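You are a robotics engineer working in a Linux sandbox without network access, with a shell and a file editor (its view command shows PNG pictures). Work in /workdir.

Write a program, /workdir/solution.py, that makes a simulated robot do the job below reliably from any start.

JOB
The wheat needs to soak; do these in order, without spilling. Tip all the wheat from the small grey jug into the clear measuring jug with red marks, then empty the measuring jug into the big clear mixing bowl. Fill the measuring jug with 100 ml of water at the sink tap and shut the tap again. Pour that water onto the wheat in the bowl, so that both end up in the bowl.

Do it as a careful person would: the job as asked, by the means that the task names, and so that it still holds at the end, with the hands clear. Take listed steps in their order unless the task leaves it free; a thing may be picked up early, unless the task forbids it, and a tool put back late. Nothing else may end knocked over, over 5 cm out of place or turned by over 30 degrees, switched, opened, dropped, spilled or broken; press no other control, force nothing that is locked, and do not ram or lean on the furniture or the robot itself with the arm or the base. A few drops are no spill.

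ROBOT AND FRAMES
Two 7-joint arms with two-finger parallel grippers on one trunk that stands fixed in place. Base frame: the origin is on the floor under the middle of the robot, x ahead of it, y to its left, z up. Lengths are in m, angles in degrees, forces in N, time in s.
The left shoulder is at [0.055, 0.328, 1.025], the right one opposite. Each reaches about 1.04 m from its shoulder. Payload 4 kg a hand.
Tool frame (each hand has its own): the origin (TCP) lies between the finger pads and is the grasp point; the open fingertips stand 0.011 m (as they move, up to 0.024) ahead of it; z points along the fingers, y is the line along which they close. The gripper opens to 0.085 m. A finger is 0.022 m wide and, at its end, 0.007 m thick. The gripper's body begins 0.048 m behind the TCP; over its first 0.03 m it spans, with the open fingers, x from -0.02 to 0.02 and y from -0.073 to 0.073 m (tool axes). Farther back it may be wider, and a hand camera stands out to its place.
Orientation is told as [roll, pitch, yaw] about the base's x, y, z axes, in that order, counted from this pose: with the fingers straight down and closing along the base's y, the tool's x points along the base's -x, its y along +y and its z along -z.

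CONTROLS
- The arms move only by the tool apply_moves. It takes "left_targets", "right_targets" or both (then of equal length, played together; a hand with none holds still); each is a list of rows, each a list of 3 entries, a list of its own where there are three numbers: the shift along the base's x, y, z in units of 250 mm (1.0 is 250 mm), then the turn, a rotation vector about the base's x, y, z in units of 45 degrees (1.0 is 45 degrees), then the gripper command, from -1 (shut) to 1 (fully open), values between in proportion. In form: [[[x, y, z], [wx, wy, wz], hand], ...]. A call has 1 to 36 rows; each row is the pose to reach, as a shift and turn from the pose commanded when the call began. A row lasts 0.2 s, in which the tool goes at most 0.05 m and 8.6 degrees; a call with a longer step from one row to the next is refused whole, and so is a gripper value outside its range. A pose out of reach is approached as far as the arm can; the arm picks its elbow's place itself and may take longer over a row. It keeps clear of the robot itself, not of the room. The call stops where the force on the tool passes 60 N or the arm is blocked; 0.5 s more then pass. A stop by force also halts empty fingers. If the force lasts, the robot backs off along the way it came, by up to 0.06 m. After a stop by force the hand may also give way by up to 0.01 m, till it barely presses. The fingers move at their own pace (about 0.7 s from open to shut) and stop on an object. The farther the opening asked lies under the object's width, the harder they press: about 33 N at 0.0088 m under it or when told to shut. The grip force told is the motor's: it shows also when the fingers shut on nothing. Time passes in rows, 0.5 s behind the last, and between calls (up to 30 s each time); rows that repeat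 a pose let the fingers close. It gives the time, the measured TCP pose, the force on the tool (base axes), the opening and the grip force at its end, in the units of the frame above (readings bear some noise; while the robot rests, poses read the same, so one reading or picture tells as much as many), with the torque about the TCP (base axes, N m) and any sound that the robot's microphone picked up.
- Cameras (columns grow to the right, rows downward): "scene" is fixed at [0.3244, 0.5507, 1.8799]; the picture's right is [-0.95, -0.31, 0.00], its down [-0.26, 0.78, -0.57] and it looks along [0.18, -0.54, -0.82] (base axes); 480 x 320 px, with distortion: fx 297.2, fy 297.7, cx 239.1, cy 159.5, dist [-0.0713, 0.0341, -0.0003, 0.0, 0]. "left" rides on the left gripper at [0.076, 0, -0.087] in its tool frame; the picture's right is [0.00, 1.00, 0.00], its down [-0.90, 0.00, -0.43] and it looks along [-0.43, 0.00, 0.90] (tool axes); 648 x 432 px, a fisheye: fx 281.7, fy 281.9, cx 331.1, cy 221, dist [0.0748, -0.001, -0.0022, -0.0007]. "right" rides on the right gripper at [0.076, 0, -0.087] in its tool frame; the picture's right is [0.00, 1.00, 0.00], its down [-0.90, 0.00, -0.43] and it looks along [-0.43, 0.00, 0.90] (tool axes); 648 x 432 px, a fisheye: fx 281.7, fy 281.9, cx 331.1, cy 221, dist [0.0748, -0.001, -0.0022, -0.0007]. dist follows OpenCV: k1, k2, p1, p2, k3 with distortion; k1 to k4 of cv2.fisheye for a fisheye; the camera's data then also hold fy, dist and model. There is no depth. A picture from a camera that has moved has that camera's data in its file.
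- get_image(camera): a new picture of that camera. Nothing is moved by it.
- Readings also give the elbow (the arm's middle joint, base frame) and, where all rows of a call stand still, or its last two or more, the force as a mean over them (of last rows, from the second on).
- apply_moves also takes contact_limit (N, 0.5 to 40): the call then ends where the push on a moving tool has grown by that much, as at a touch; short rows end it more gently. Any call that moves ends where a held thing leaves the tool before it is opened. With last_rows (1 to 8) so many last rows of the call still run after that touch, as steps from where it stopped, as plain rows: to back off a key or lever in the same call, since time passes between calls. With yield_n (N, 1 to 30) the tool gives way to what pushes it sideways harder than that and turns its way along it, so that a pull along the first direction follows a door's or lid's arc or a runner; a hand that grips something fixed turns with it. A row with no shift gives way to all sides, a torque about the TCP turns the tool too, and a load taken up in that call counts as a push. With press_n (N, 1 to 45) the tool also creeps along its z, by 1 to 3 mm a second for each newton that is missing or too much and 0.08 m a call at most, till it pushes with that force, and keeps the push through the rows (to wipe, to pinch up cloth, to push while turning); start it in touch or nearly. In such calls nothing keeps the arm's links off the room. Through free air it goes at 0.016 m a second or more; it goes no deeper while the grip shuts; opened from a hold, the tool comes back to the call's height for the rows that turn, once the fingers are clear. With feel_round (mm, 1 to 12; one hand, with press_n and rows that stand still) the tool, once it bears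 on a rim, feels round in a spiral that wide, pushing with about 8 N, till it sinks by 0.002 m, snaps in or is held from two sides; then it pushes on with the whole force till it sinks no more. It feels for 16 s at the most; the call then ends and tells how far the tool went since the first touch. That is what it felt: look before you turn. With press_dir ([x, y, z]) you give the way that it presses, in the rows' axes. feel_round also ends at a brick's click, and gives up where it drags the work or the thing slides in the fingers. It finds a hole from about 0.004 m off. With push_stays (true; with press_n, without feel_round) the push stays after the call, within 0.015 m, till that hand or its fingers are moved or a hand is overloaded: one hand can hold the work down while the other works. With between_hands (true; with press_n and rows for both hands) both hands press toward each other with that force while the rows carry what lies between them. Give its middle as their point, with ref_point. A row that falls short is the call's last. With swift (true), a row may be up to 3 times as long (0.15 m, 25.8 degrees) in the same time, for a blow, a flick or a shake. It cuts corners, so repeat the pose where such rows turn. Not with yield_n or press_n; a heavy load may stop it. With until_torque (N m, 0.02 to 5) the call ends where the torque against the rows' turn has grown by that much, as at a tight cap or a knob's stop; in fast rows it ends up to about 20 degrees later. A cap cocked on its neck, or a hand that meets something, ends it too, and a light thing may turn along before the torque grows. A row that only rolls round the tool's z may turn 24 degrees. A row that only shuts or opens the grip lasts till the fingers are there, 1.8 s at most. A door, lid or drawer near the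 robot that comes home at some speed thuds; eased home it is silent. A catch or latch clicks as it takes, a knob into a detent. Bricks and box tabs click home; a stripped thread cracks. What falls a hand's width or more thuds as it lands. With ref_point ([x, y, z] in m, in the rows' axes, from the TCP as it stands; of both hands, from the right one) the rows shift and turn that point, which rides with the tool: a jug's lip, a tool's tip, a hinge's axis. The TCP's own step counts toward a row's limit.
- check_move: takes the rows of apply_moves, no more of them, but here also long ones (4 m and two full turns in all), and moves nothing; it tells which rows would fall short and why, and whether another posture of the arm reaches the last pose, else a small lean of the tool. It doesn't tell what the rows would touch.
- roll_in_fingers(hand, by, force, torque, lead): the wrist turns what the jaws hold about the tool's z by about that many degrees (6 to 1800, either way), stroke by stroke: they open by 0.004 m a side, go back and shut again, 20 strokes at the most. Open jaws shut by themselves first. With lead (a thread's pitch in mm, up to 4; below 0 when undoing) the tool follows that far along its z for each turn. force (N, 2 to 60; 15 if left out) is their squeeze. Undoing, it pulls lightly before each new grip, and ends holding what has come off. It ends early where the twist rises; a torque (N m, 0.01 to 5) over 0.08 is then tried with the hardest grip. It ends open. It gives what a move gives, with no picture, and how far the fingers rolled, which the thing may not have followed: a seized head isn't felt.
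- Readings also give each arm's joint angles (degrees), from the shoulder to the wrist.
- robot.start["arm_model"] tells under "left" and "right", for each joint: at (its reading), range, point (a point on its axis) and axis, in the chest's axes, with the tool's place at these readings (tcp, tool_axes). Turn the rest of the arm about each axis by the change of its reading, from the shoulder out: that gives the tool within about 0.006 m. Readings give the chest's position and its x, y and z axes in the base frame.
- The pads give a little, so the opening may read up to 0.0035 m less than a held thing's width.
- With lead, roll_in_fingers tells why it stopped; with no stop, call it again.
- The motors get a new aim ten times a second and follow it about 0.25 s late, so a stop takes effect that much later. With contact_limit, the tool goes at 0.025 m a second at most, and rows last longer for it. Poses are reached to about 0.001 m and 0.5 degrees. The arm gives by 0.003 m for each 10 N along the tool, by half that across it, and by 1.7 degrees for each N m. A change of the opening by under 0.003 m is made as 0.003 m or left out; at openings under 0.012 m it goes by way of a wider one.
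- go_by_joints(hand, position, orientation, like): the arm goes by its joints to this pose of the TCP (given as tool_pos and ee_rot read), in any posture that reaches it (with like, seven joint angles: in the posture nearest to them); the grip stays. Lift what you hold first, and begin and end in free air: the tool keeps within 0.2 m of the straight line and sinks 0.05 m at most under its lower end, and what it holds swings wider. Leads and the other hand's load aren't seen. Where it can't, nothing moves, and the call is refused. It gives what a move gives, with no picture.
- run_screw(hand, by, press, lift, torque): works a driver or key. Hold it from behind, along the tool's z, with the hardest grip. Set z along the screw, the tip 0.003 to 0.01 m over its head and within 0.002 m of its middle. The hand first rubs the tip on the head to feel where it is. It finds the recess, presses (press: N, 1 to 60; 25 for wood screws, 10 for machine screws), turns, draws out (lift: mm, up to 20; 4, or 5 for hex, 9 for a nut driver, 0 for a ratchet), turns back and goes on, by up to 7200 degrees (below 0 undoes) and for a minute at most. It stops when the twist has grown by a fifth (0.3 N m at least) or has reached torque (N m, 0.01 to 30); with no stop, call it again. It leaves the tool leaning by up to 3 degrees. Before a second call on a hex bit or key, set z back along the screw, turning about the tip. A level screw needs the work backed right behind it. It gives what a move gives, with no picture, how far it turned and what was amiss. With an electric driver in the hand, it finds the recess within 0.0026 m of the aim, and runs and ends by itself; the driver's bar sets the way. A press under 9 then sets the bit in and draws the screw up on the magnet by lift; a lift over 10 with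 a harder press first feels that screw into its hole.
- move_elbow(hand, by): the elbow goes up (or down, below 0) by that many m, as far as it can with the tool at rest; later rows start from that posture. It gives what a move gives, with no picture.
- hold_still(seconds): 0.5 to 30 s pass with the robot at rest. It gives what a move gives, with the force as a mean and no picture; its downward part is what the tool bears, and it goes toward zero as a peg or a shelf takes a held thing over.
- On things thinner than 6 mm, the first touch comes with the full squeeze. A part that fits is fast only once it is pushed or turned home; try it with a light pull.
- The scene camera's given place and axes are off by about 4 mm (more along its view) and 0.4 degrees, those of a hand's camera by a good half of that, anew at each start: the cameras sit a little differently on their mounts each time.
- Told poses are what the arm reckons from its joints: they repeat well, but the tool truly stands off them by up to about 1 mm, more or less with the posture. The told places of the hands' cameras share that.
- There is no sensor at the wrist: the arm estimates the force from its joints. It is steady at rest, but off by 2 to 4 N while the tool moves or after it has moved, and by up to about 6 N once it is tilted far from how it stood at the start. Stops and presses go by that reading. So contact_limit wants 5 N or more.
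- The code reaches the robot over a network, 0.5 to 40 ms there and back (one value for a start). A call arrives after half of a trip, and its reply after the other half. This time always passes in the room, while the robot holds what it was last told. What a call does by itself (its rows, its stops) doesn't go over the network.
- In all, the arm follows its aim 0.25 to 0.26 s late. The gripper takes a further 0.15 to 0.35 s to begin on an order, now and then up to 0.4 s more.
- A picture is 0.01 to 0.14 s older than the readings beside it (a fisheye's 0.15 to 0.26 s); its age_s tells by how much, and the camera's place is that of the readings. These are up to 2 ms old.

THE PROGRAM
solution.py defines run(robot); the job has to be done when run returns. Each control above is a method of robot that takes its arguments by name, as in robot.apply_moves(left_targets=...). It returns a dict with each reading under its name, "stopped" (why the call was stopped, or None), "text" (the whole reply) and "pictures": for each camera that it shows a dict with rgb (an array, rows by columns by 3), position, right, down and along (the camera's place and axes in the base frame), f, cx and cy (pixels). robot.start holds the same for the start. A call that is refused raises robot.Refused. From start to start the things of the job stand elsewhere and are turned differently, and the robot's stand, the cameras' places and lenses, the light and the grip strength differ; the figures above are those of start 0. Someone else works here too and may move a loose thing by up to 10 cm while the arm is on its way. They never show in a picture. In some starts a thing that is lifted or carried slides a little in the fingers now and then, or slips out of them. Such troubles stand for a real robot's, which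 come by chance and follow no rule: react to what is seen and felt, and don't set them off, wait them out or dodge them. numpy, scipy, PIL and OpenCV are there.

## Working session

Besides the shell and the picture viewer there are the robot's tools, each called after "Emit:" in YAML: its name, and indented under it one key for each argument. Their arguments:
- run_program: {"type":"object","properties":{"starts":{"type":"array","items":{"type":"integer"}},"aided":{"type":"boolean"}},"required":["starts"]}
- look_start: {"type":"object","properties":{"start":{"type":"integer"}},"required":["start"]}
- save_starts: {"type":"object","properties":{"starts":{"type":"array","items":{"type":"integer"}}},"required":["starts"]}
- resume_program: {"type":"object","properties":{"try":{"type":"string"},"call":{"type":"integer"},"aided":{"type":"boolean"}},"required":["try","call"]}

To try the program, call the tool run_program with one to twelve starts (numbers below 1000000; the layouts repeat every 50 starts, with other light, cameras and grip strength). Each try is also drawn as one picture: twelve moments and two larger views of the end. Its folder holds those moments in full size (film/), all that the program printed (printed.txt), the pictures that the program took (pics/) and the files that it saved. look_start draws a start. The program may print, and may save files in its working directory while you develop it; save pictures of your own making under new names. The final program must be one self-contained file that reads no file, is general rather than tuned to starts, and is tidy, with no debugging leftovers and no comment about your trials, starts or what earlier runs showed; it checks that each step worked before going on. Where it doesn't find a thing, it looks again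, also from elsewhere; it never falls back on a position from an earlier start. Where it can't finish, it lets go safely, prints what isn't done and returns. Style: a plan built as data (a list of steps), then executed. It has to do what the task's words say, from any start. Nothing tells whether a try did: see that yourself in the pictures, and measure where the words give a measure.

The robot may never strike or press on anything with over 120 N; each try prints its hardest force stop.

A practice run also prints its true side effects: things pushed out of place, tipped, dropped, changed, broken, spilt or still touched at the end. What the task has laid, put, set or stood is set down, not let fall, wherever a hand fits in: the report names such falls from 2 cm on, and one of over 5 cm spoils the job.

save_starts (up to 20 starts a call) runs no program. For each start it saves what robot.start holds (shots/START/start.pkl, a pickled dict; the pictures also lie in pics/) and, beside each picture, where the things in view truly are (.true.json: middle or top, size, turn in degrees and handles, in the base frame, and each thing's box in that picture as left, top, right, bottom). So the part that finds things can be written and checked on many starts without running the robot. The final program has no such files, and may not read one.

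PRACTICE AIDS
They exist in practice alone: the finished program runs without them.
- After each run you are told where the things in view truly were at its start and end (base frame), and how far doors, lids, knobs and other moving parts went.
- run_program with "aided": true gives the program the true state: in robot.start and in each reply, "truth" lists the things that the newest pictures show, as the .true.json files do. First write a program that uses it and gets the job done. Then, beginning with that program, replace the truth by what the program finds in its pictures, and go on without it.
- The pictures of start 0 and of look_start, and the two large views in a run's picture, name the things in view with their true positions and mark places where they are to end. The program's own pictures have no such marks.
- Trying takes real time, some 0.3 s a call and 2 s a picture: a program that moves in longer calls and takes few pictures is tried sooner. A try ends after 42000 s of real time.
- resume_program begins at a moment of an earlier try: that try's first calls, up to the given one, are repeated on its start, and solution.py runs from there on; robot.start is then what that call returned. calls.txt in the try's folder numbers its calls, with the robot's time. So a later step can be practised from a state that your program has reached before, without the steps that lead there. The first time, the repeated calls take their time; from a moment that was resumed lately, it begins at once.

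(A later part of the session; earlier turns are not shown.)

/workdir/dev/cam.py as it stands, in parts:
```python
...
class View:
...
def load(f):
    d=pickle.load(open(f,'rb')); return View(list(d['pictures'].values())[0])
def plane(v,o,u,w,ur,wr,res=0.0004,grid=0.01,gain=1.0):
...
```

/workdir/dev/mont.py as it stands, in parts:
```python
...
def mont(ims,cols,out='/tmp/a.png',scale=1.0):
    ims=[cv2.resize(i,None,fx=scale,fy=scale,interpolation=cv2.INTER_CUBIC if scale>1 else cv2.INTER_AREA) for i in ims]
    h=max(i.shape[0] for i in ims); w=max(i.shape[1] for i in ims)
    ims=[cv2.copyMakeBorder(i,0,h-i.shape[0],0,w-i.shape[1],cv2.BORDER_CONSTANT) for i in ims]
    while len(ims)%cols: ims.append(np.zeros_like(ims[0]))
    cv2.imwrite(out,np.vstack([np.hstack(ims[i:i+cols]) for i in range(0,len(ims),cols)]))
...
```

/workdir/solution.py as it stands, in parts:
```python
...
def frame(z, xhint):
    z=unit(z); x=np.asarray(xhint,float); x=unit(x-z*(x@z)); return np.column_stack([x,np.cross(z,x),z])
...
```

View /tmp/b.png

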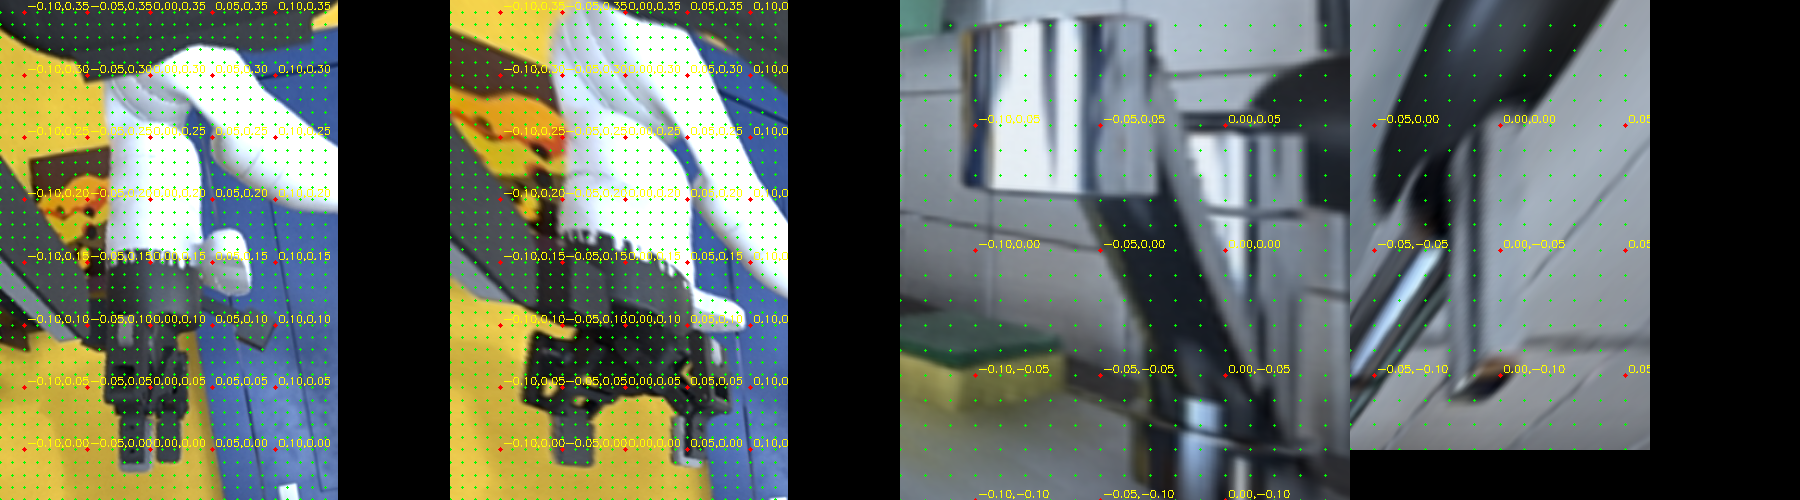

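View /tmp/a.png

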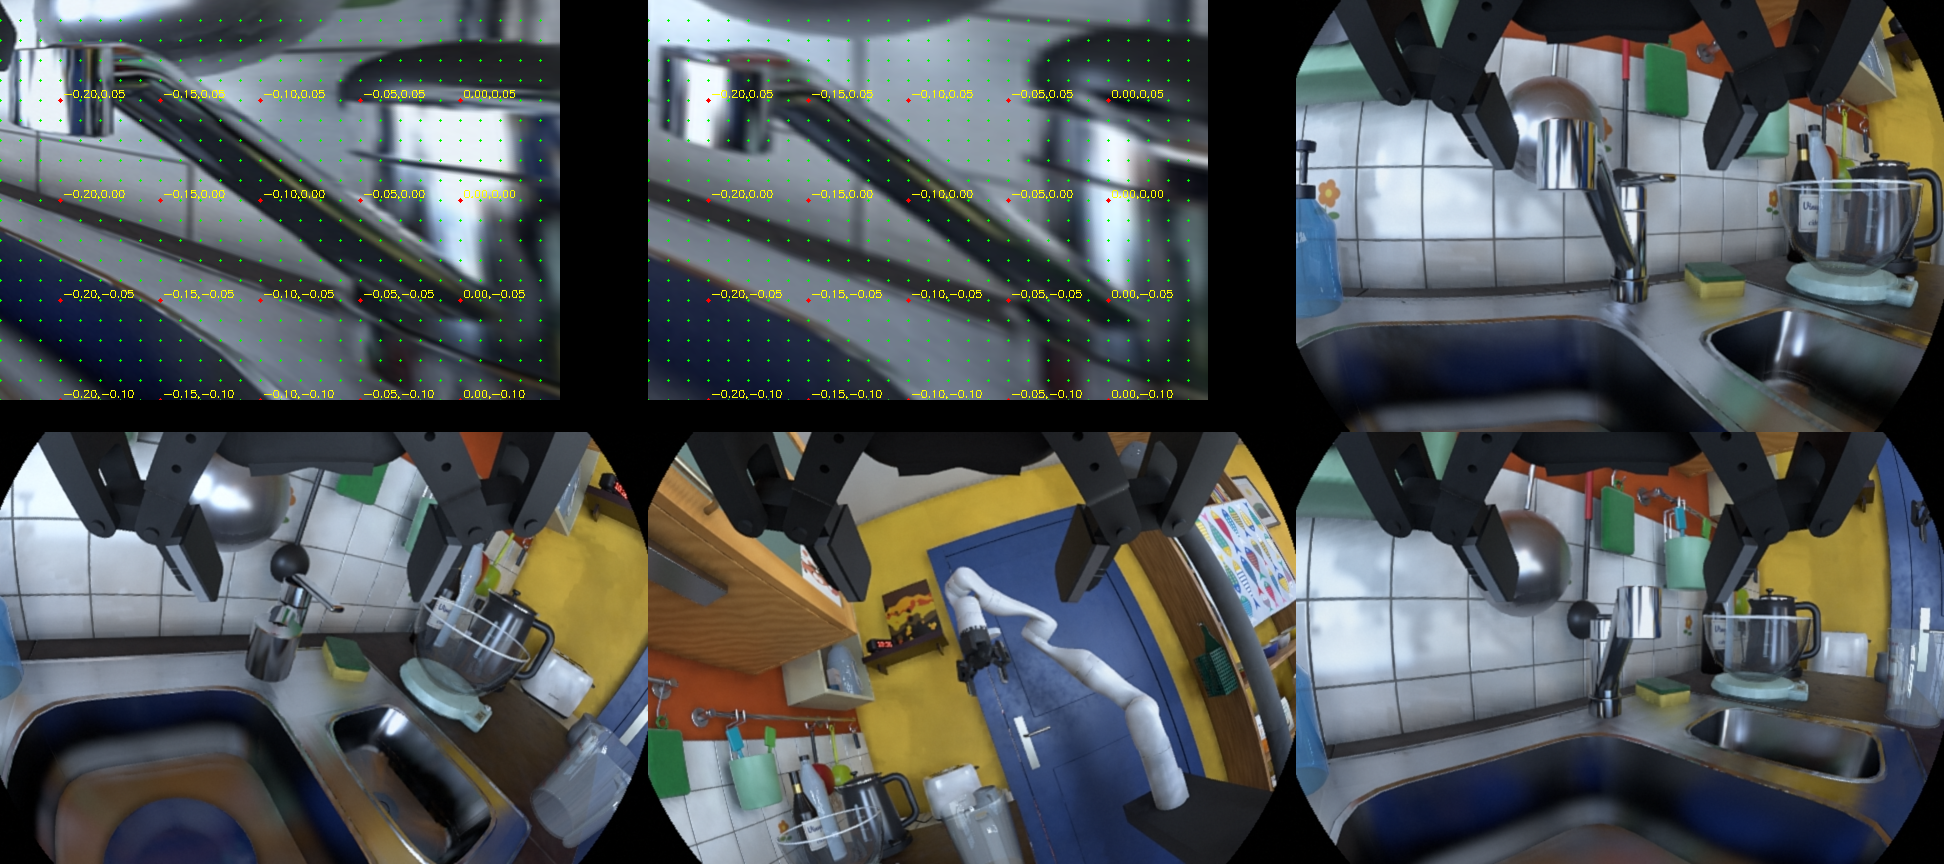

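```bash
cd /workdir
cat > /tmp/t.py <<'E'
import sys; sys.path.insert(0,'/workdir/dev')
from cam import *; from mont import mont; from base import *
d=pickle.load(open('/workdir/shots/0/start.pkl','rb'))['pictures']
r='/workdir/runs/004_start0/'
ims=[plane(v,[0,0,0.904],[0,-1,0],[1,0,0],ur,(0.3,1.0),res=0.0012,grid=0.02,gain=1.2) for v,ur in ((load(r+'snap01.pkl'),(-0.75,0.1)),(View(d['right']),(-0.05,0.9)))]
ims+=[plane(v,[0,0,0.904],[0,-1,0],[1,0,0],ur,(0.3,1.0),res=0.0012,grid=0.02,gain=1.2) for v,ur in ((View(d['left']),(-0.75,0.1)),(load(r+'snap09.pkl'),(-0.3,0.65)))]
mont(ims,2)
E
python3 /tmp/t.py
```

```text
(no output)
```

View /tmp/a.png

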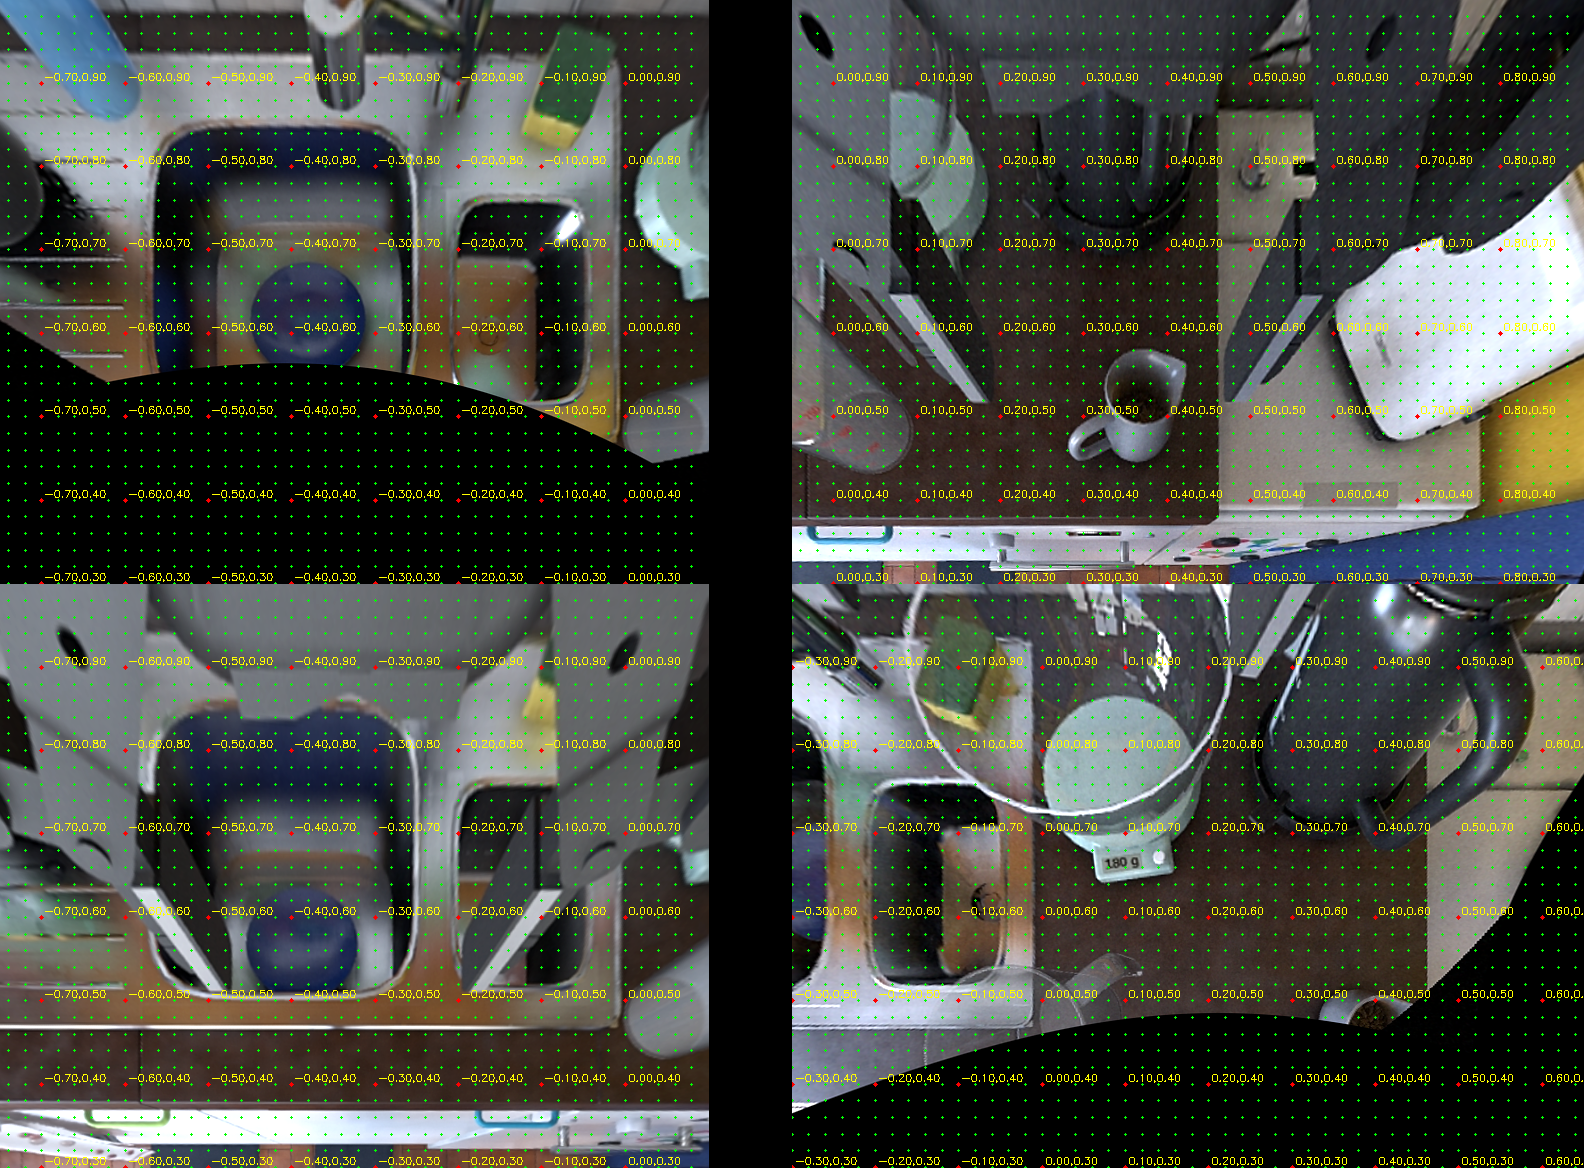

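```bash
cd /workdir
cat > dev/p1_geometry.py <<'E'
import cv2
import numpy as np
from scipy.spatial.transform import Rotation

X, Y, Z = np.eye(3)
FINGERS_DOWN = np.diag([-1.0, 1.0, -1.0])
COUNTER = 0.903


class Trouble(Exception):
    """A step cannot be done."""


# ---------------------------------------------------------------- geometry

def unit(v):
    v = np.asarray(v, float)
    return v / np.linalg.norm(v, axis=-1, keepdims=True)


def bearing(degrees):
    a = np.radians(degrees)
    return np.stack([np.cos(a), np.sin(a), 0 * a], -1)


def wrap(degrees):
    return (degrees + 180.0) % 360.0 - 180.0


def spin(axis, degrees):
    return Rotation.from_rotvec(unit(axis) * np.radians(degrees)).as_matrix()


def pose(position=(0, 0, 0), rotation=np.eye(3)):
    T = np.eye(4)
    T[:3, :3], T[:3, 3] = rotation, position
    return T


def place(T, points):
    return np.asarray(points, float) @ T[:3, :3].T + T[:3, 3]


def shifted(T, by):
    return pose(by) @ T


def backed(T, distance):
    return T @ pose(-distance * Z)


def turned(T, point, axis, degrees):
    return pose(point, spin(axis, degrees)) @ pose(-np.asarray(point)) @ T


def standing(x, y, yaw):
    return pose((x, y, COUNTER), spin(Z, yaw))


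def yaw_of(T):
    return np.degrees(np.arctan2(T[1, 0], T[0, 0]))


def pointing(heading, dip, roll=0.0):
    """Tool axes for fingers along a heading, dipped; with no roll the camera is on top."""
    return spin(Z, heading) @ spin(Y, dip) @ spin(X, roll) @ np.column_stack([Z, -Y, X])


def gap(A, B):
    """Distance and angle between two poses."""
    turn = Rotation.from_matrix(B[:3, :3] @ A[:3, :3].T).magnitude()
    return np.linalg.norm(B[:3, 3] - A[:3, 3]), np.degrees(turn)


def between(A, B, share):
    turn = Rotation.from_matrix(B[:3, :3] @ A[:3, :3].T).as_rotvec()
    return pose(A[:3, 3] + share * (B[:3, 3] - A[:3, 3]), Rotation.from_rotvec(share * turn).as_matrix() @ A[:3, :3])


def resample(path, step, angle, ease=False):
    """Poses along a path, behind its first, at most a step and an angle apart."""
    lengths = [max(d / step, a / angle, 1e-6) for d, a in (gap(A, B) for A, B in zip(path, path[1:]))]
    marks = np.concatenate([[0], np.cumsum(lengths)])
    count = int(np.ceil(marks[-1])) + (3 if ease else 0)
    pace = np.ones(max(count, 1))
    if ease:
        pace = np.minimum(1, np.minimum(np.arange(1, count + 1), np.arange(count, 0, -1)) / 4)
    out = []
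    for s in np.cumsum(pace) / pace.sum() * marks[-1]:
        i = min(np.searchsorted(marks, s), len(lengths)) - 1
        out.append(between(path[i], path[i + 1], min(1.0, (s - marks[i]) / lengths[i])))
    return out

E
cat > dev/p2_room.py <<'E'

# ---------------------------------------------------------------- the kitchen
# Fixed fittings, measured from the front right corner of the sink's steel top.

LEVER_PIVOT = np.array([0.43, 0.20, 1.03])
LEVER_END = np.array([0.345, 0.20, 1.056])
OUTLET = np.array([0.26, 0.312, 1.033])
BOXES = [  # lower and upper corners
    ((-0.10, -1.00, 0.00), (0.60, 2.00, 0.905)),   # counter
    ((0.12, -0.25, 1.48), (0.60, 2.00, 2.50)),     # wall cupboard
    ((0.30, -1.00, 1.38), (0.60, -0.25, 2.50)),    # wall shelf
    ((0.40, -1.00, 0.90), (0.60, 0.12, 1.50)),     # what hangs and stands at the wall
    ((0.44, 0.12, 0.90), (0.60, 0.40, 1.50)),
    ((0.36, 0.40, 0.90), (0.60, 2.00, 1.50)),
    ((0.12, 0.64, 0.90), (0.60, 2.00, 1.12)),      # draining board
    ((0.00, -0.90, 0.80), (0.27, -0.58, 1.07)),    # toaster
    ((-1.50, -1.50, 0.00), (0.60, -0.90, 2.50)),   # door
    ((-0.34, -0.90, 1.00), (-0.15, -0.82, 1.08)),  # its handle
]
POSTS = [  # x, y, radius, foot, top
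    (0.312, -0.35, 0.085, 0.90, 1.15),   # kettle
    (0.200, -0.38, 0.035, 0.90, 1.11),   # its handle
    (0.260, 0.312, 0.020, 1.03, 1.077),  # the tap's spout
    (0.300, 0.284, 0.015, 1.01, 1.07),
    (0.420, 0.200, 0.025, 0.90, 1.05),   # the tap's column
]
OWN_BOXES = [((-0.20, -0.45, 0.60), (0.18, 0.45, 0.76))]
OWN_POSTS = [(-0.10, 0.0, 0.06, 0.0, 1.9), (0.0, 0.0, 0.13, 1.68, 1.95)]


class Obstacles:
    """Boxes, upright cylinders and balls in the base frame."""

    def __init__(self, corner, posts=(), balls=()):
        at = np.append(corner, 0)
        self.boxes = np.array([np.array(b) + at for b in BOXES] + OWN_BOXES)
        self.posts = np.array([np.add(p, [*corner, 0, 0, 0]) for p in POSTS] + OWN_POSTS + list(posts))
        self.balls = np.reshape(balls, (-1, 4))

    def distance(self, points):
        p = points[..., None, :].astype(np.float32)
        out = np.maximum(self.boxes[:, 0] - p, p - self.boxes[:, 1])
        best = (np.linalg.norm(np.maximum(out, 0), axis=-1) + np.minimum(out.max(-1), 0)).min(-1)
        across = np.linalg.norm(p[..., :2] - self.posts[:, :2], axis=-1) - self.posts[:, 2]
        along = np.maximum(self.posts[:, 3] - p[..., 2], p[..., 2] - self.posts[:, 4])
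        to_posts = np.hypot(np.maximum(across, 0), np.maximum(along, 0)) + np.minimum(np.maximum(across, along), 0)
        best = np.minimum(best, to_posts.min(-1))
        if len(self.balls):
            best = np.minimum(best, (np.linalg.norm(p - self.balls[:, :3], axis=-1) - self.balls[:, 3]).min(-1))
        return best

E
cat > dev/p3_arm.py <<'E'

# ---------------------------------------------------------------- the arms

HAND_BALLS = np.array([  # tool frame: x, y, z, radius
    (0, 0.045, -0.005, 0.016), (0, -0.045, -0.005, 0.016),
    (0, 0.048, -0.06, 0.027), (0, -0.048, -0.06, 0.027),
    (0, 0, -0.10, 0.043), (0, 0, -0.15, 0.043), (0, 0, -0.20, 0.045), (0, 0, -0.255, 0.048),
    (0.08, 0, -0.095, 0.022), (0.058, 0.025, -0.15, 0.03), (0.058, -0.025, -0.15, 0.03)])
LINK_RADIUS = 0.06


class Chain:
    """Kinematics of one arm, for many postures at once; angles in radians."""

    def __init__(self, model, chest):
        self.zero, self.limits = np.radians(model['at']), np.radians(model['range'])
        self.points, self.axes = np.array(model['point']) + chest, unit(model['axis'])
        self.tool = pose(np.array(model['tcp']) + chest, np.array(model['tool_axes']).T)
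        self.cross = np.array([np.cross(np.eye(3), a) for a in self.axes])

    def forward(self, q):
        T = np.tile(np.eye(4), (len(q), 1, 1))
        points, axes = np.zeros((2, len(q), 7, 3))
        for j, K in enumerate(self.cross):
            R = T[:, :3, :3]
            points[:, j], axes[:, j] = R @ self.points[j] + T[:, :3, 3], R @ self.axes[j]
            d = (q[:, j] - self.zero[j])[:, None, None]
            T[:, :3, :3] = R @ (np.eye(3) + np.sin(d) * K + (1 - np.cos(d)) * (K @ K))
            T[:, :3, 3] = points[:, j] - T[:, :3, :3] @ self.points[j]
        return T @ self.tool, points, axes

    def solve(self, q, goal, rounds):
        """Least-motion steps toward a tool pose; gives the postures and what they miss by."""
        for done in range(rounds + 1):
            T, points, axes = self.forward(q)
            turn = Rotation.from_matrix(goal[:3, :3] @ T[:, :3, :3].transpose(0, 2, 1)).as_rotvec()
            error = np.concatenate([goal[:3, 3] - T[:, :3, 3], 0.3 * turn], 1)
            if done == rounds or np.abs(error).max() < 3e-4:
                return q, np.linalg.norm(error, axis=1)
            J = np.concatenate([np.cross(axes, T[:, None, :3, 3] - points), 0.3 * axes], 2)
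            step = (J @ np.linalg.solve(J.transpose(0, 2, 1) @ J + 4e-4 * np.eye(6), error[..., None]))[..., 0]
            step /= np.maximum(1, np.abs(step).max(1, keepdims=True) / 0.4)
            q = np.clip(q + step, self.limits[:, 0], self.limits[:, 1])

    def postures(self, goal):
        """Distinct postures that put the tool at a pose."""
        q = np.random.default_rng(0).uniform(*self.limits.T, (160, 7)) * [0.5, 0.6, 0.5, 0.9, 0.8, 0.8, 0.8]
        q, miss = self.solve(q, goal, 30)
        q = q[miss < 1e-3]
        return q[np.unique(np.round(q / 0.3), axis=0, return_index=True)[1]]

    def balls(self, q, extra=()):
        """Centres and radii of balls that cover the arm from its upper half to the fingers."""
        T, points, _ = self.forward(q)
        shoulder, elbow, wrist = points[:, 1], points[:, 3], points[:, 5]
        links = [shoulder + s * (elbow - shoulder) for s in (0.5, 0.75, 1)]
        links += [elbow + s * (wrist - elbow) for s in (0.25, 0.5, 0.75, 1)]
        carried = np.vstack([HAND_BALLS, np.reshape(extra, (-1, 4))])
        hand = carried[:, :3] @ T[:, :3, :3].transpose(0, 2, 1) + T[:, None, :3, 3]
        return np.concatenate([np.stack(links, 1), hand], 1), np.append([LINK_RADIUS] * len(links), carried[:, 3])

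    def room(self, q, obstacles, extra=()):
        """Least clearance of each posture; the links have to keep more than the hand."""
        centres, radii = self.balls(q, extra)
        free = obstacles.distance(centres) - radii
        free[:, :7] -= 0.02
        own = np.linalg.norm(centres[:, 6:, :2] - self.points[0, :2], axis=-1) - 0.06
        own = np.hypot(np.maximum(own, 0), np.maximum(centres[:, 6:, 2] - 1.09, 0)) - radii[6:]
        return np.minimum(free.min(1), own.min(1))

    def merit(self, q, path, obstacles):
        """How well each posture goes on along a path: clear, within the limits and without swinging."""
        slack, room = np.full((2, len(q)), np.inf)
        miss, swing = np.zeros((2, len(q)))
        for goal in [path[0]] + resample(path, 0.04, 10):
            before = q
            q, off = self.solve(q, goal, 4)
            miss, swing = np.maximum(miss, off), np.maximum(swing, np.abs(q - before).max(1))
            margin = np.minimum(q - self.limits[:, 0], self.limits[:, 1] - q) * [1, 1.5, 1, 3, 1, 3, 1]
            slack, room = np.minimum(slack, margin.min(1)), np.minimum(room, self.room(q, obstacles))
        score = np.minimum(slack, 0.6) + 10 * np.minimum(room, 0.04) - np.maximum(swing - 0.2, 0)
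        return np.where((miss < 0.003) & (room > 0) & (slack > 0.04), score, -np.inf)

    def route(self, start, end, obstacles, extra=()):
        """Postures by way of which the joints go from one posture to another in free air."""
        floor = min(0.03, self.room(np.array([start, end]), obstacles, extra).min() - 0.003)

        def clear(a, b):
            return self.room(np.linspace(a, b, 6 + int(np.abs(b - a).max() / 0.07)), obstacles, extra).min() > floor

        if clear(start, end):
            return [end]
        rng = np.random.default_rng(1)
        vias = (start + end) / 2 + rng.normal(size=(600, 7)) * rng.uniform(0.1, 0.9, (600, 1))
        vias = np.clip(vias, self.limits[:, 0] + 0.1, self.limits[:, 1] - 0.1)
        vias = vias[self.room(vias, obstacles, extra) > 0.04]
        for via in sorted(vias, key=lambda v: np.linalg.norm(v - start) + np.linalg.norm(v - end)):
            if clear(start, via) and clear(via, end):
                return [via, end]
        return None


class Arm:
    """One arm with its hand, and what was last told and read."""

    def __init__(self, robot, side, readings):
        self.robot, self.side, self.readings = robot, side, readings
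        self.chain = Chain(robot.start['arm_model'][side], np.array(robot.start['chest position']))
        self.aim, self.grip = self.at, 1.0

    def read(self, name):
        return np.array(self.readings[f'{self.side}_{name}'])

    @property
    def at(self):
        return pose(self.read('tool_pos'), Rotation.from_euler('xyz', self.read('ee_rot'), True).as_matrix() @ FINGERS_DOWN)

    @property
    def joints(self):
        return np.radians(self.read('joint angles'))

    def play(self, poses, **options):
        """One call of rows; tells whether the tool got to the last of them."""
        rows = [[((T[:3, 3] - self.aim[:3, 3]) / 0.25).tolist(),
                 (Rotation.from_matrix(T[:3, :3] @ self.aim[:3, :3].T).as_rotvec() / (np.pi / 4)).tolist(),
                 self.grip] for T in poses]
        self.readings.update(self.robot.apply_moves(**{f'{self.side}_targets': rows}, **options))
        distance, angle = gap(self.at, poses[-1])
        arrived = not self.readings['stopped'] and distance < 0.008 and angle < 3
        self.aim = poses[-1] if arrived else self.at
        return arrived

    def follow(self, *path, step=0.03, angle=6.0):
        poses = resample([self.aim, *path], step, angle, ease=True)
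        for part in np.array_split(poses, -(-len(poses) // 24)):
            if not self.play(part):
                raise Trouble(f'the {self.side} arm did not get where it was sent ({self.readings["stopped"]})')

    def set_grip(self, opening):
        self.grip = float(np.clip(2 * opening / 0.085 - 1, -1, 1))
        self.play([self.aim] * 5)

    def best(self, paths, obstacles):
        """The index of the path that is followed best, and the posture to begin it in."""
        found = []
        for index, path in enumerate(paths):
            q = np.vstack([self.chain.postures(path[0]), self.chain.solve(self.joints[None], path[0], 30)[0]])
            score = self.chain.merit(q, path, obstacles) - 0.04 * np.linalg.norm(q - self.joints, axis=1)
            score -= 0.08 * np.abs(q[:, 2]) + 0.05 * np.abs(q[:, 4])
            found.append((score.max(), index, q[score.argmax()]))
        score, index, q = max(found, key=lambda f: f[0])
        if not np.isfinite(score):
            raise Trouble(f'the {self.side} arm has no clear way')
        return index, q

    def swing(self, q, obstacles, extra=()):
        """Go by the joints to a posture, in stretches short enough to keep to the checked route."""
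        route = self.chain.route(self.joints, q, obstacles, extra)
        if route is None:
            raise Trouble(f'the {self.side} arm has no clear route')
        for end in route:
            for via in np.linspace(self.joints, end, 2 + int(np.abs(end - self.joints).max() / 1.2))[1:]:
                T = self.chain.forward(via[None])[0][0]
                angles = Rotation.from_matrix(T[:3, :3] @ FINGERS_DOWN).as_euler('xyz', True)
                self.readings.update(self.robot.go_by_joints(
                    hand=self.side, position=T[:3, 3].tolist(), orientation=angles.tolist(), like=np.degrees(via).tolist()))
                self.aim = self.at if self.readings['stopped'] else T
                if self.readings['stopped']:
                    raise Trouble(f'the {self.side} arm was stopped ({self.readings["stopped"]})')

    def begin(self, paths, obstacles):
        """Go to the head of the best of some paths, in a posture that suits all of it."""
        index, q = self.best(paths, obstacles)
        self.swing(q, obstacles)
        self.follow(paths[index][0])
        return index

E
cat > dev/dbg.py <<'E'

import pickle
class Spy:
    """dev only: logs calls, saves pictures"""
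    def __init__(s,r): s.r=r; s.start=r.start; s.Refused=r.Refused; s.log=[]; s.last=dict(r.start); s.n=0
    def __getattr__(s,name):
        f=getattr(s.r,name)
        def call(**kw):
            out=f(**kw); s.n+=1
            if name!='get_image' and name!='check_move':
                keep={k:v for k,v in out.items() if k not in('pictures','truth','text')}
                s.log.append((s.n,name,kw,{k:v for k,v in s.last.items() if k.startswith(('left_','right_'))},keep)); s.last.update(keep)
                extra=[l for l in out['text'].split('\n') if not l.startswith(('t:','left_','right_','chest','left joints','right joints'))]
                if extra: print(f'  [{s.n} t={out["t"]}]',' | '.join(extra)[:400])
            return out
        return call
    def snap(s,cam,name):
        o=s.get_image(camera=cam); o['readings']={k:v for k,v in s.last.items() if k.startswith(('left_','right_','t'))}; pickle.dump(o,open(name+'.pkl','wb')); return o
    def dump(s): pickle.dump((s.start.get('arm_model'),s.log),open('log.pkl','wb'))
E
cat > dev/exp_common.py <<'E'
CUP=dict(off=0.0155,grip=np.array([0.070,0,0.052]),top=np.array([0.066,0,0.060]),r=0.0345,h=0.076)
JUG=dict(off=0.0185,grip=np.array([0.094,0,0.118]),top=np.array([0.094,0,0.118]),r=0.06,h=0.145)
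def truth_of(T,name,v):
    t=[t for t in T if t['name']==name][0]; c=np.array(t['centre'])-v['off']*bearing(t['yaw']); return standing(c[0],c[1],t['yaw'])
def hold(v,dip,flip=0): return pose(v['top'] if dip>60 else v['grip'],pointing(180,dip,flip))
def pour_path(v,H,target,rim,heading,side,reach,tilts,inset,lowest=0.015):
    u=bearing(heading+side); R=spin(Z,heading+180); lip=R.T@u*v['r']+v['h']*Z; out=[]
    for t in tilts:
        a=np.radians(t); h=lowest+(min(v['h']*np.cos(a),(reach-inset)/max(np.tan(a),1e-3)) if t<90 else 0)
        Rt=spin(np.cross(Z,u),t)@R
        out.append(pose(np.array([*target,rim+h])-inset*u-Rt@lip,Rt)@H)
    return out
def post(T,v): return (T[0,3],T[1,3],v['r']+0.003,COUNTER,COUNTER+v['h'])
def others(arm):
    c,r=arm.chain.balls(arm.joints[None]); return np.column_stack([c[0],r])
def show(a,tag): print(tag,'t',a.readings['t'],'q',a.read('joint angles'),'w',a.read('gripper_width'),a.read('gripper_force'),'F',a.read('ft_force'),a.read('torque'))
E
cat > /tmp/e.py <<'E'
def run(robot):
    np.set_printoptions(precision=3,suppress=True,linewidth=200)
    robot=Spy(robot)
    try: job(robot)
    finally: robot.dump()
def job(robot):
    rd=dict(robot.start); L,R=Arm(robot,'left',rd),Arm(robot,'right',rd)
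    T=robot.start['truth']; cup=truth_of(T,'wheat cup',CUP); jug=truth_of(T,'measuring jug',JUG)
    bowl=np.array([t for t in T if t['name']=='weighing bowl'][0]['centre'][:2]); corner=bowl-[0.29,-0.11]
    def obs(arm,*skip):
        posts=[(*bowl,0.115,0.9,1.061)]+[post(t,v) for n,t,v in (('cup',cup,CUP),('jug',jug,JUG)) if n not in skip]
        return Obstacles(corner,posts,others(L if arm is R else R))
    for a,s in ((L,1),(R,-1)):
        a.follow(shifted(a.aim,[0,0,0.08]))
        a.begin([[pose((0.42,s*0.33,1.25),pointing(0,55))]*2],obs(a)); show(a,'ready')
    def turn_thing(name,at,v,to):
        opts=[]
        for flip in (0,180):
            for d in (0,360,-360):
                by=wrap(yaw_of(to)-yaw_of(at))+d
                if abs(by)>230: continue
                H=hold(v,90,flip)
                mid=[standing(*(at[:2,3]+s*(to[:2,3]-at[:2,3])),yaw_of(at)+s*by)@H for s in np.linspace(0,1,13)]
                opts.append([shifted(mid[0],0.07*Z),mid[0]]+[shifted(m,0.015*Z) for m in mid]+[mid[-1],shifted(mid[-1],0.07*Z)])
        i,q=R.best(opts,obs(R,name)); R.swing(q,obs(R)); p=opts[i]; R.follow(p[0]); show(R,'hover'); robot.snap('right',name+'_hover')
        R.set_grip(0.055); R.follow(p[1],step=0.015); robot.snap('right',name+'_pre'); R.set_grip(0); show(R,'gripped'); robot.snap('right',name+'_grip')
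        R.follow(p[2],step=0.01); show(R,'lifted'); robot.snap('right',name+'_lift'); R.follow(*p[3:-2]); show(R,'turned'); robot.snap('right',name+'_turn'); R.follow(p[-2],step=0.005); show(R,'down'); R.set_grip(0.055); R.follow(p[-1])
        return to
    jug=turn_thing('jug',jug,JUG,standing(*(corner+[0.02,-0.11]),100))
    cup=turn_thing('cup',cup,CUP,standing(*(corner+[0.03,-0.33]),-120))
    H=hold(CUP,20); g=cup@H
    pours=[pour_path(CUP,H,jug[:2,3],COUNTER+0.145,60,side,0.06,range(0,151,10),0.015) for side in (90,-90)]
    opts=[[shifted(backed(g,0.06),0.08*Z),backed(g,0.06),g,shifted(g,0.18*Z)]+p for p in pours]
    i,q=R.best(opts,obs(R,'cup','jug')); print('pour side',i,np.degrees(q)); R.swing(q,obs(R)); p=opts[i]
    Hj=hold(JUG,20); gj=jug@Hj
    bp=pour_path(JUG,Hj,bowl,1.061,-20,-90,0.115,range(0,141,10),0.03)
    pj=[shifted(backed(gj,0.06),0.08*Z),backed(gj,0.06),gj,shifted(gj,0.2*Z)]+bp
    _,q=L.best([pj],obs(L,'jug')); print(np.degrees(q)); L.swing(q,obs(L)); L.follow(pj[0]); robot.snap('left','jug_side0'); L.follow(pj[1]); robot.snap('left','jug_side1'); show(L,'left pre')
    R.follow(p[0],p[1]); robot.snap('right','cup_side1'); R.follow(p[2],step=0.015); R.set_grip(0); show(R,'cup gripped'); robot.snap('right','cup_side2')
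    R.follow(p[3],p[4]); show(R,'cup up'); robot.snap('right','cup_side3')
    for k,(a,b) in enumerate(((5,11),(11,13),(13,15),(15,17),(17,20))):
        R.follow(*p[a:b],angle=4); show(R,f'tilt {(b-5)*10}'); robot.snap('left',f'pourL{k}'); robot.snap('right',f'pourR{k}')
    R.follow(*p[18:2:-1]); robot.snap('right','cup_side4'); R.follow(shifted(p[2],0.01*Z)); R.follow(p[2],step=0.005); R.set_grip(0.085); R.follow(p[1],p[0])
    R.begin([[pose((0.5,-0.3,1.27),pointing(35,35))]*2],obs(R))
    L.follow(pj[2],step=0.015); L.set_grip(0); show(L,'jug gripped'); robot.snap('left','jug_side2')
    L.follow(pj[3],pj[4]); show(L,'jug up'); robot.snap('left','jug_side3')
    for k,(a,b) in enumerate(((5,13),(13,15),(15,17),(17,19))):
        L.follow(*pj[a:b],angle=4); show(L,f'tilt {(b-5)*10}'); robot.snap('left',f'bowlL{k}'); robot.snap('right',f'bowlR{k}')
    L.follow(*pj[17:3:-1]); robot.snap('left','jug_side4'); o=robot.snap('right','bowlR9'); print(robot.n,[t for t in o['truth'] if t['name'] in('wheat cup','measuring jug')])
E
cat dev/p1_geometry.py dev/p2_room.py dev/p3_arm.py dev/dbg.py dev/exp_common.py /tmp/e.py > solution.py; cp /tmp/e.py dev/exp_pour.py
```

```text
(no output)
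```

Emit:
run_program:
  starts: [0]
  aided: true

```text
start 0: the program ran to its end; ended at 172 s after 103 calls; force stops 0; side effects: scale bowl was pushed out of place; picture: runs/006_start0/film.png
truly, at the start (base frame, m): wheat cup middle [0.465, -0.344, 0.941], turned 120.0 degrees; measuring jug middle [0.491, -0.059, 0.975], turned -51.0 degrees; weighing bowl middle [0.76, -0.1, 0.996], turned -90.0 degrees; dishwasher start button middle [0.382, -0.4, 0.771], slid to -0.0 (shut 0.0, open 0.002); kettle switch middle [0.704, -0.261, 0.941], turned to 0.0 degrees (shut 0.0, open 14.0); dishwasher program dial middle [0.373, -0.15, 0.777], turned to 0.0 degrees (shut 0.0, open 240.0); tare button middle [0.664, -0.145, 0.926], slid to -0.0 (shut 0.0, open 0.003); kettle lid middle [0.779, -0.342, 1.118], turned to -0.0 degrees (shut 0.0, open 82.0); kettle middle [0.752, -0.348, 1.017], turned -165.0 degrees
truly, at the end (base frame, m): wheat cup middle [0.493, -0.334, 0.941], turned -121.0 degrees; measuring jug middle [0.762, -0.005, 1.13], turned 160.0 degrees; weighing bowl middle [0.743, -0.16, 0.997], turned -90.0 degrees; spatula middle [0.919, -0.063, 1.218], turned -91.0 degrees; hanging cup middle [0.935, -0.1, 1.243], turned -90.0 degrees; spatula middle [0.911, -0.135, 1.219], turned -89.0 degrees; scrubbing pad middle [0.966, 0.105, 1.262], turned 82.0 degrees; kitchen tap middle [0.877, 0.21, 1.041], turned to -0.0 degrees (shut 0.0, open 28.0); kitchen scale middle [0.749, -0.102, 0.917], turned -82.0 degrees; ladle middle [0.96, 0.185, 1.195], turned 0.0 degrees; kettle lid middle [0.779, -0.342, 1.118], turned to -0.0 degrees (shut 0.0, open 82.0); kitchen tap spout middle [0.825, 0.255, 1.009], turned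 to -0.0 degrees (shut -15.0, open 55.0); sponge middle [0.875, 0.08, 0.919]; kettle switch middle [0.704, -0.261, 0.941], turned to 0.0 degrees (shut 0.0, open 14.0); steel sieve middle [0.951, 0.3, 1.215], turned -180.0 degrees; vinegar bottle middle [0.925, -0.235, 1.045], turned -100.0 degrees
truly, parts that move: dishwasher start button slides from 0 (shut) to 2 (open) mm: -0 at the start, -0 to -0 on the way, -0 at the end; kettle switch turns from 0 (shut) to 14 (open) degrees: 0 at the start, 0 to 0 on the way, 0 at the end; dishwasher program dial turns from 0 (shut) to 240 (open) degrees: 0 at the start, 0 to 0 on the way, 0 at the end; tare button slides from 0 (shut) to 3 (open) mm: -0 at the start, -0 to -0 on the way, -0 at the end; kettle lid turns from 0 (shut) to 82 (open) degrees: -0 at the start, -0 to -0 on the way, -0 at the end; right lower cupboard flap turns from 0 (shut) to 85 (open) degrees: 0 at the start, 0 to 0 on the way, 0 at the end; dishwasher power button slides from 0 (shut) to 2 (open) mm: -0 at the start, -0 to -0 on the way, -0 at the end; kitchen tap spout turns from -15 (shut) to 55 (open) degrees: -0 at the start, -0 to -0 on the way, -0 at the end
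05.2   0.5  59.7 -64.8] w 0.012 32.9 F [ 0.5 -1.  -0.5] [0.08 0.12 0.12]
lifted t 70.4 q [  3.1  14.2  -1.3 103.4   0.2  62.5 -64.5] w 0.012 33.3 F [ 0.8 -0.4 -3.7] [ 0.15  0.19 -0.12]
turned t 75.5 q [-18.8  18.7 -15.8  98.    5.4  64.2  61.2] w 0.012 33.0 F [-0.2  0.2 -3. ] [-0.19  0.04  0.  ]
down t 77.5 q [-19.3  18.9 -15.7  99.3   5.2  62.   61.7] w 0.012 32.3 F [-3.5 -5.2 10.5] [ 0.36 -0.13  0.05]
pour side 1 [-90.265  40.664 -51.737 106.483 -39.617  70.112 123.351]
[ 43.822  22.358  59.238 116.039 -87.283  91.942 129.115]
left pre t 98.1 q [ 35.6  31.6  50.7 122.2 -91.9  93.4 143.8] w 0.0851 0.1 F [ 1.   0.1 -2.3] [-0.39  0.19 -0.29]
cup gripped t 104.1 q [-81.9  52.6 -49.6 114.9 -41.2  50.8 134. ] w 0.0116 32.9 F [-2.1 -2.2 -0.8] [ 0.54 -0.43 -0.04]
cup up t 108.5 q [-94.8   5.5 -81.4 134.8 -82.8  60.3 131.3] w 0.0116 33.3 F [ 0.5 -2.4 -3.9] [ 0.55 -0.25  0.15]
tilt 60 t 112.6 q [-65.   32.4 -61.7 128.  -70.1  56.5  78.2] w 0.0116 33.0 F [-0.9 -2.4 -1.7] [ 0.2  -0.06  0.07]
tilt 80 t 114.8 q [-60.7  40.9 -57.6 127.  -70.   58.2  65.5] w 0.0116 32.8 F [-1.  -2.2 -2.1] [-0.08 -0.14 -0.06]
tilt 100 t 117.2 q [-57.9  47.2 -54.1 126.4 -72.3  61.3  53.1] w 0.0116 32.6 F [-0.6 -2.9 -3.3] [ 0.31 -0.06 -0.04]
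tilt 120 t 119.4 q [-56.3  52.3 -51.9 127.  -76.2  64.1  41.7] w 0.0116 33.1 F [-1.4 -2.6 -2.5] [ 0.16 -0.08 -0.21]
tilt 150 t 122.2 q [-55.   59.9 -50.1 130.5 -85.   65.9  26.6] w 0.0116 32.9 F [-3.2 -2.7 -3.4] [ 0.18 -0.03 -0.22]
jug gripped t 148.9 q [  40.8   34.8   46.6  120.9 -100.    88.3  142.9] w 0.0217 32.6 F [ 0.   1.2 -5. ] [-0.85  0.11 -0.17]
jug up t 153.5 q [  68.2   25.1   55.6   95.7 -106.8   11.6   88.9] w 0.0217 32.6 F [ 1.5 -0.3 -5.3] [-0.27 -0.42  0.14]
tilt 80 t 158.6 q [ 82.3  46.1  61.5 100.  -57.9 -24.5  91.6] w 0.0217 33.1 F [ 1.8  0.9 -4.7] [-0.18 -0.25  0.03]
tilt 100 t 161.0 q [ 85.4  55.   66.2 100.5 -56.  -28.8  99.3] w 0.0217 33.2 F [ 1.1  0.2 -4. ] [-0.33 -0.27  0.2 ]
tilt 120 t 163.2 q [ 87.6  63.3  71.2 100.6 -53.4 -31.9 107.4] w 0.0217 33.0 F [ 3.  -0.9 -5.2] [-0.19 -0.64  0.3 ]
tilt 140 t 165.6 q [ 88.4  70.9  75.  101.6 -48.2 -36.1 113.2] w 0.0217 32.9 F [ 1.9  2.  -6.2] [-0.2  -0.76 -0.11]
103 [{'name': 'wheat cup', 'centre': [0.493, -0.334, 0.941], 'size': [0.123, 0.072, 0.076], 'yaw': -121.0, 'tilt': 0, 'foot_top_z': [0.903, 0.979]}, {'name': 'measuring jug', 'centre': [0.762, -0.005, 1.13], 'size': [0.173, 0.12, 0.145], 'yaw': 160.0, 'tilt': 13, 'foot_top_z': [1.039, 1.221], 'handles': [[0.69, 0.022, 1.156]]}]
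```

```bash
cd /workdir; head -16 runs/006_start0/printed.txt | cut -c1-200; cat > dev/show.py <<'E'
import sys; sys.path.insert(0,'/workdir/dev')
from cam import *; from mont import mont
import glob
run=glob.glob(f'/workdir/runs/{int(sys.argv[1]):03d}_*')[0]; cols=int(sys.argv[2]); sc=float(sys.argv[3]); ims=[]
for n in sys.argv[4:]:
    v=load(f'{run}/{n}.pkl'); i=v.rgb[:,:,::-1].copy()
    if v.R[1,2]>0.3: i=i[::-1,::-1].copy()
    cv2.putText(i,n,(4,20),0,0.7,(0,255,255),2); ims.append(i)
mont(ims,cols,scale=sc)
E
python3 dev/show.py 6 4 0.7 jug_hover jug_grip jug_turn cup_grip jug_side1 cup_side2 pourL1 pourL2 pourL3 pourL4 pourR2 cup_side4 jug_side2 jug_side3 bowlR1 bowlR9
```

```text
ready t 13.2 q [ -1.3 -16.9  -0.2  92.8  -1.   69.2   1.3] w 0.0851 0.1 F [ 0.   0.2 -2.7] [-0.04 -0.12  0.06]
ready t 26.3 q [ -1.4 -16.9  -0.7  92.8  -0.6  69.2   0.7] w 0.0851 0.1 F [-0.4 -0.2 -2.6] [ 0.01 -0.39  0.15]
hover t 33.4 q [ 22.6  29.9  -2.4  58.1   1.4  92.  -75.4] w 0.0851 0.0 F [-1.4 -0.9  0.1] [ 0.23 -0.17  0.07]
gripped t 39.9 q [ 22.6  30.7  -2.1  69.6   1.3  79.8 -76. ] w 0.022 33.1 F [ 0.1 -1.8  1.5] [0.18 0.12 0.19]
lifted t 41.5 q [ 22.7  30.2  -2.1  67.7   1.2  82.  -75.9] w 0.022 33.0 F [ 0.8 -0.2 -4.5] [-0.04  0.01 -0.06]
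turned t 48.4 q [ 18.9  34.8 -36.4  66.3  19.7  84.6  47.8] w 0.022 33.2 F [-1.2 -0.6 -2.7] [ 0.26 -0.15  0.02]
down t 50.1 q [ 18.9  35.2 -36.1  68.5  20.2  82.4  47.2] w 0.022 32.8 F [ 0.2  0.  -0.1] [ 0.07 -0.13  0.08]
hover t 62.5 q [  3.1  11.2  -1.5  96.3   0.4  72.5 -64.7] w 0.0553 0.1 F [ 0.  -1.6  0.2] [ 0.14  0.05 -0.03]
gripped t 68.8 q [  3.2  15.1  -1.3 105.2   0.5  59.7 -64.8] w 0.012 32.9 F [ 0.5 -1.  -0.5] [0.08 0.12 0.12]
lifted t 70.4 q [  3.1  14.2  -1.3 103.4   0.2  62.5 -64.5] w 0.012 33.3 F [ 0.8 -0.4 -3.7] [ 0.15  0.19 -0.12]
turned t 75.5 q [-18.8  18.7 -15.8  98.    5.4  64.2  61.2] w 0.012 33.0 F [-0.2  0.2 -3. ] [-0.19  0.04  0.  ]
down t 77.5 q [-19.3  18.9 -15.7  99.3   5.2  62.   61.7] w 0.012 32.3 F [-3.5 -5.2 10.5] [ 0.36 -0.13  0.05]
pour side 1 [-90.265  40.664 -51.737 106.483 -39.617  70.112 123.351]
[ 43.822  22.358  59.238 116.039 -87.283  91.942 129.115]
left pre t 98.1 q [ 35.6  31.6  50.7 122.2 -91.9  93.4 143.8] w 0.0851 0.1 F [ 1.   0.1 -2.3] [-0.39  0.19 -0.29]
cup gripped t 104.1 q [-81.9  52.6 -49.6 114.9 -41.2  50.8 134. ] w 0.0116 32.9 F [-2.1 -2.2 -0.8] [ 0.54 -0.43 -0.04]
```

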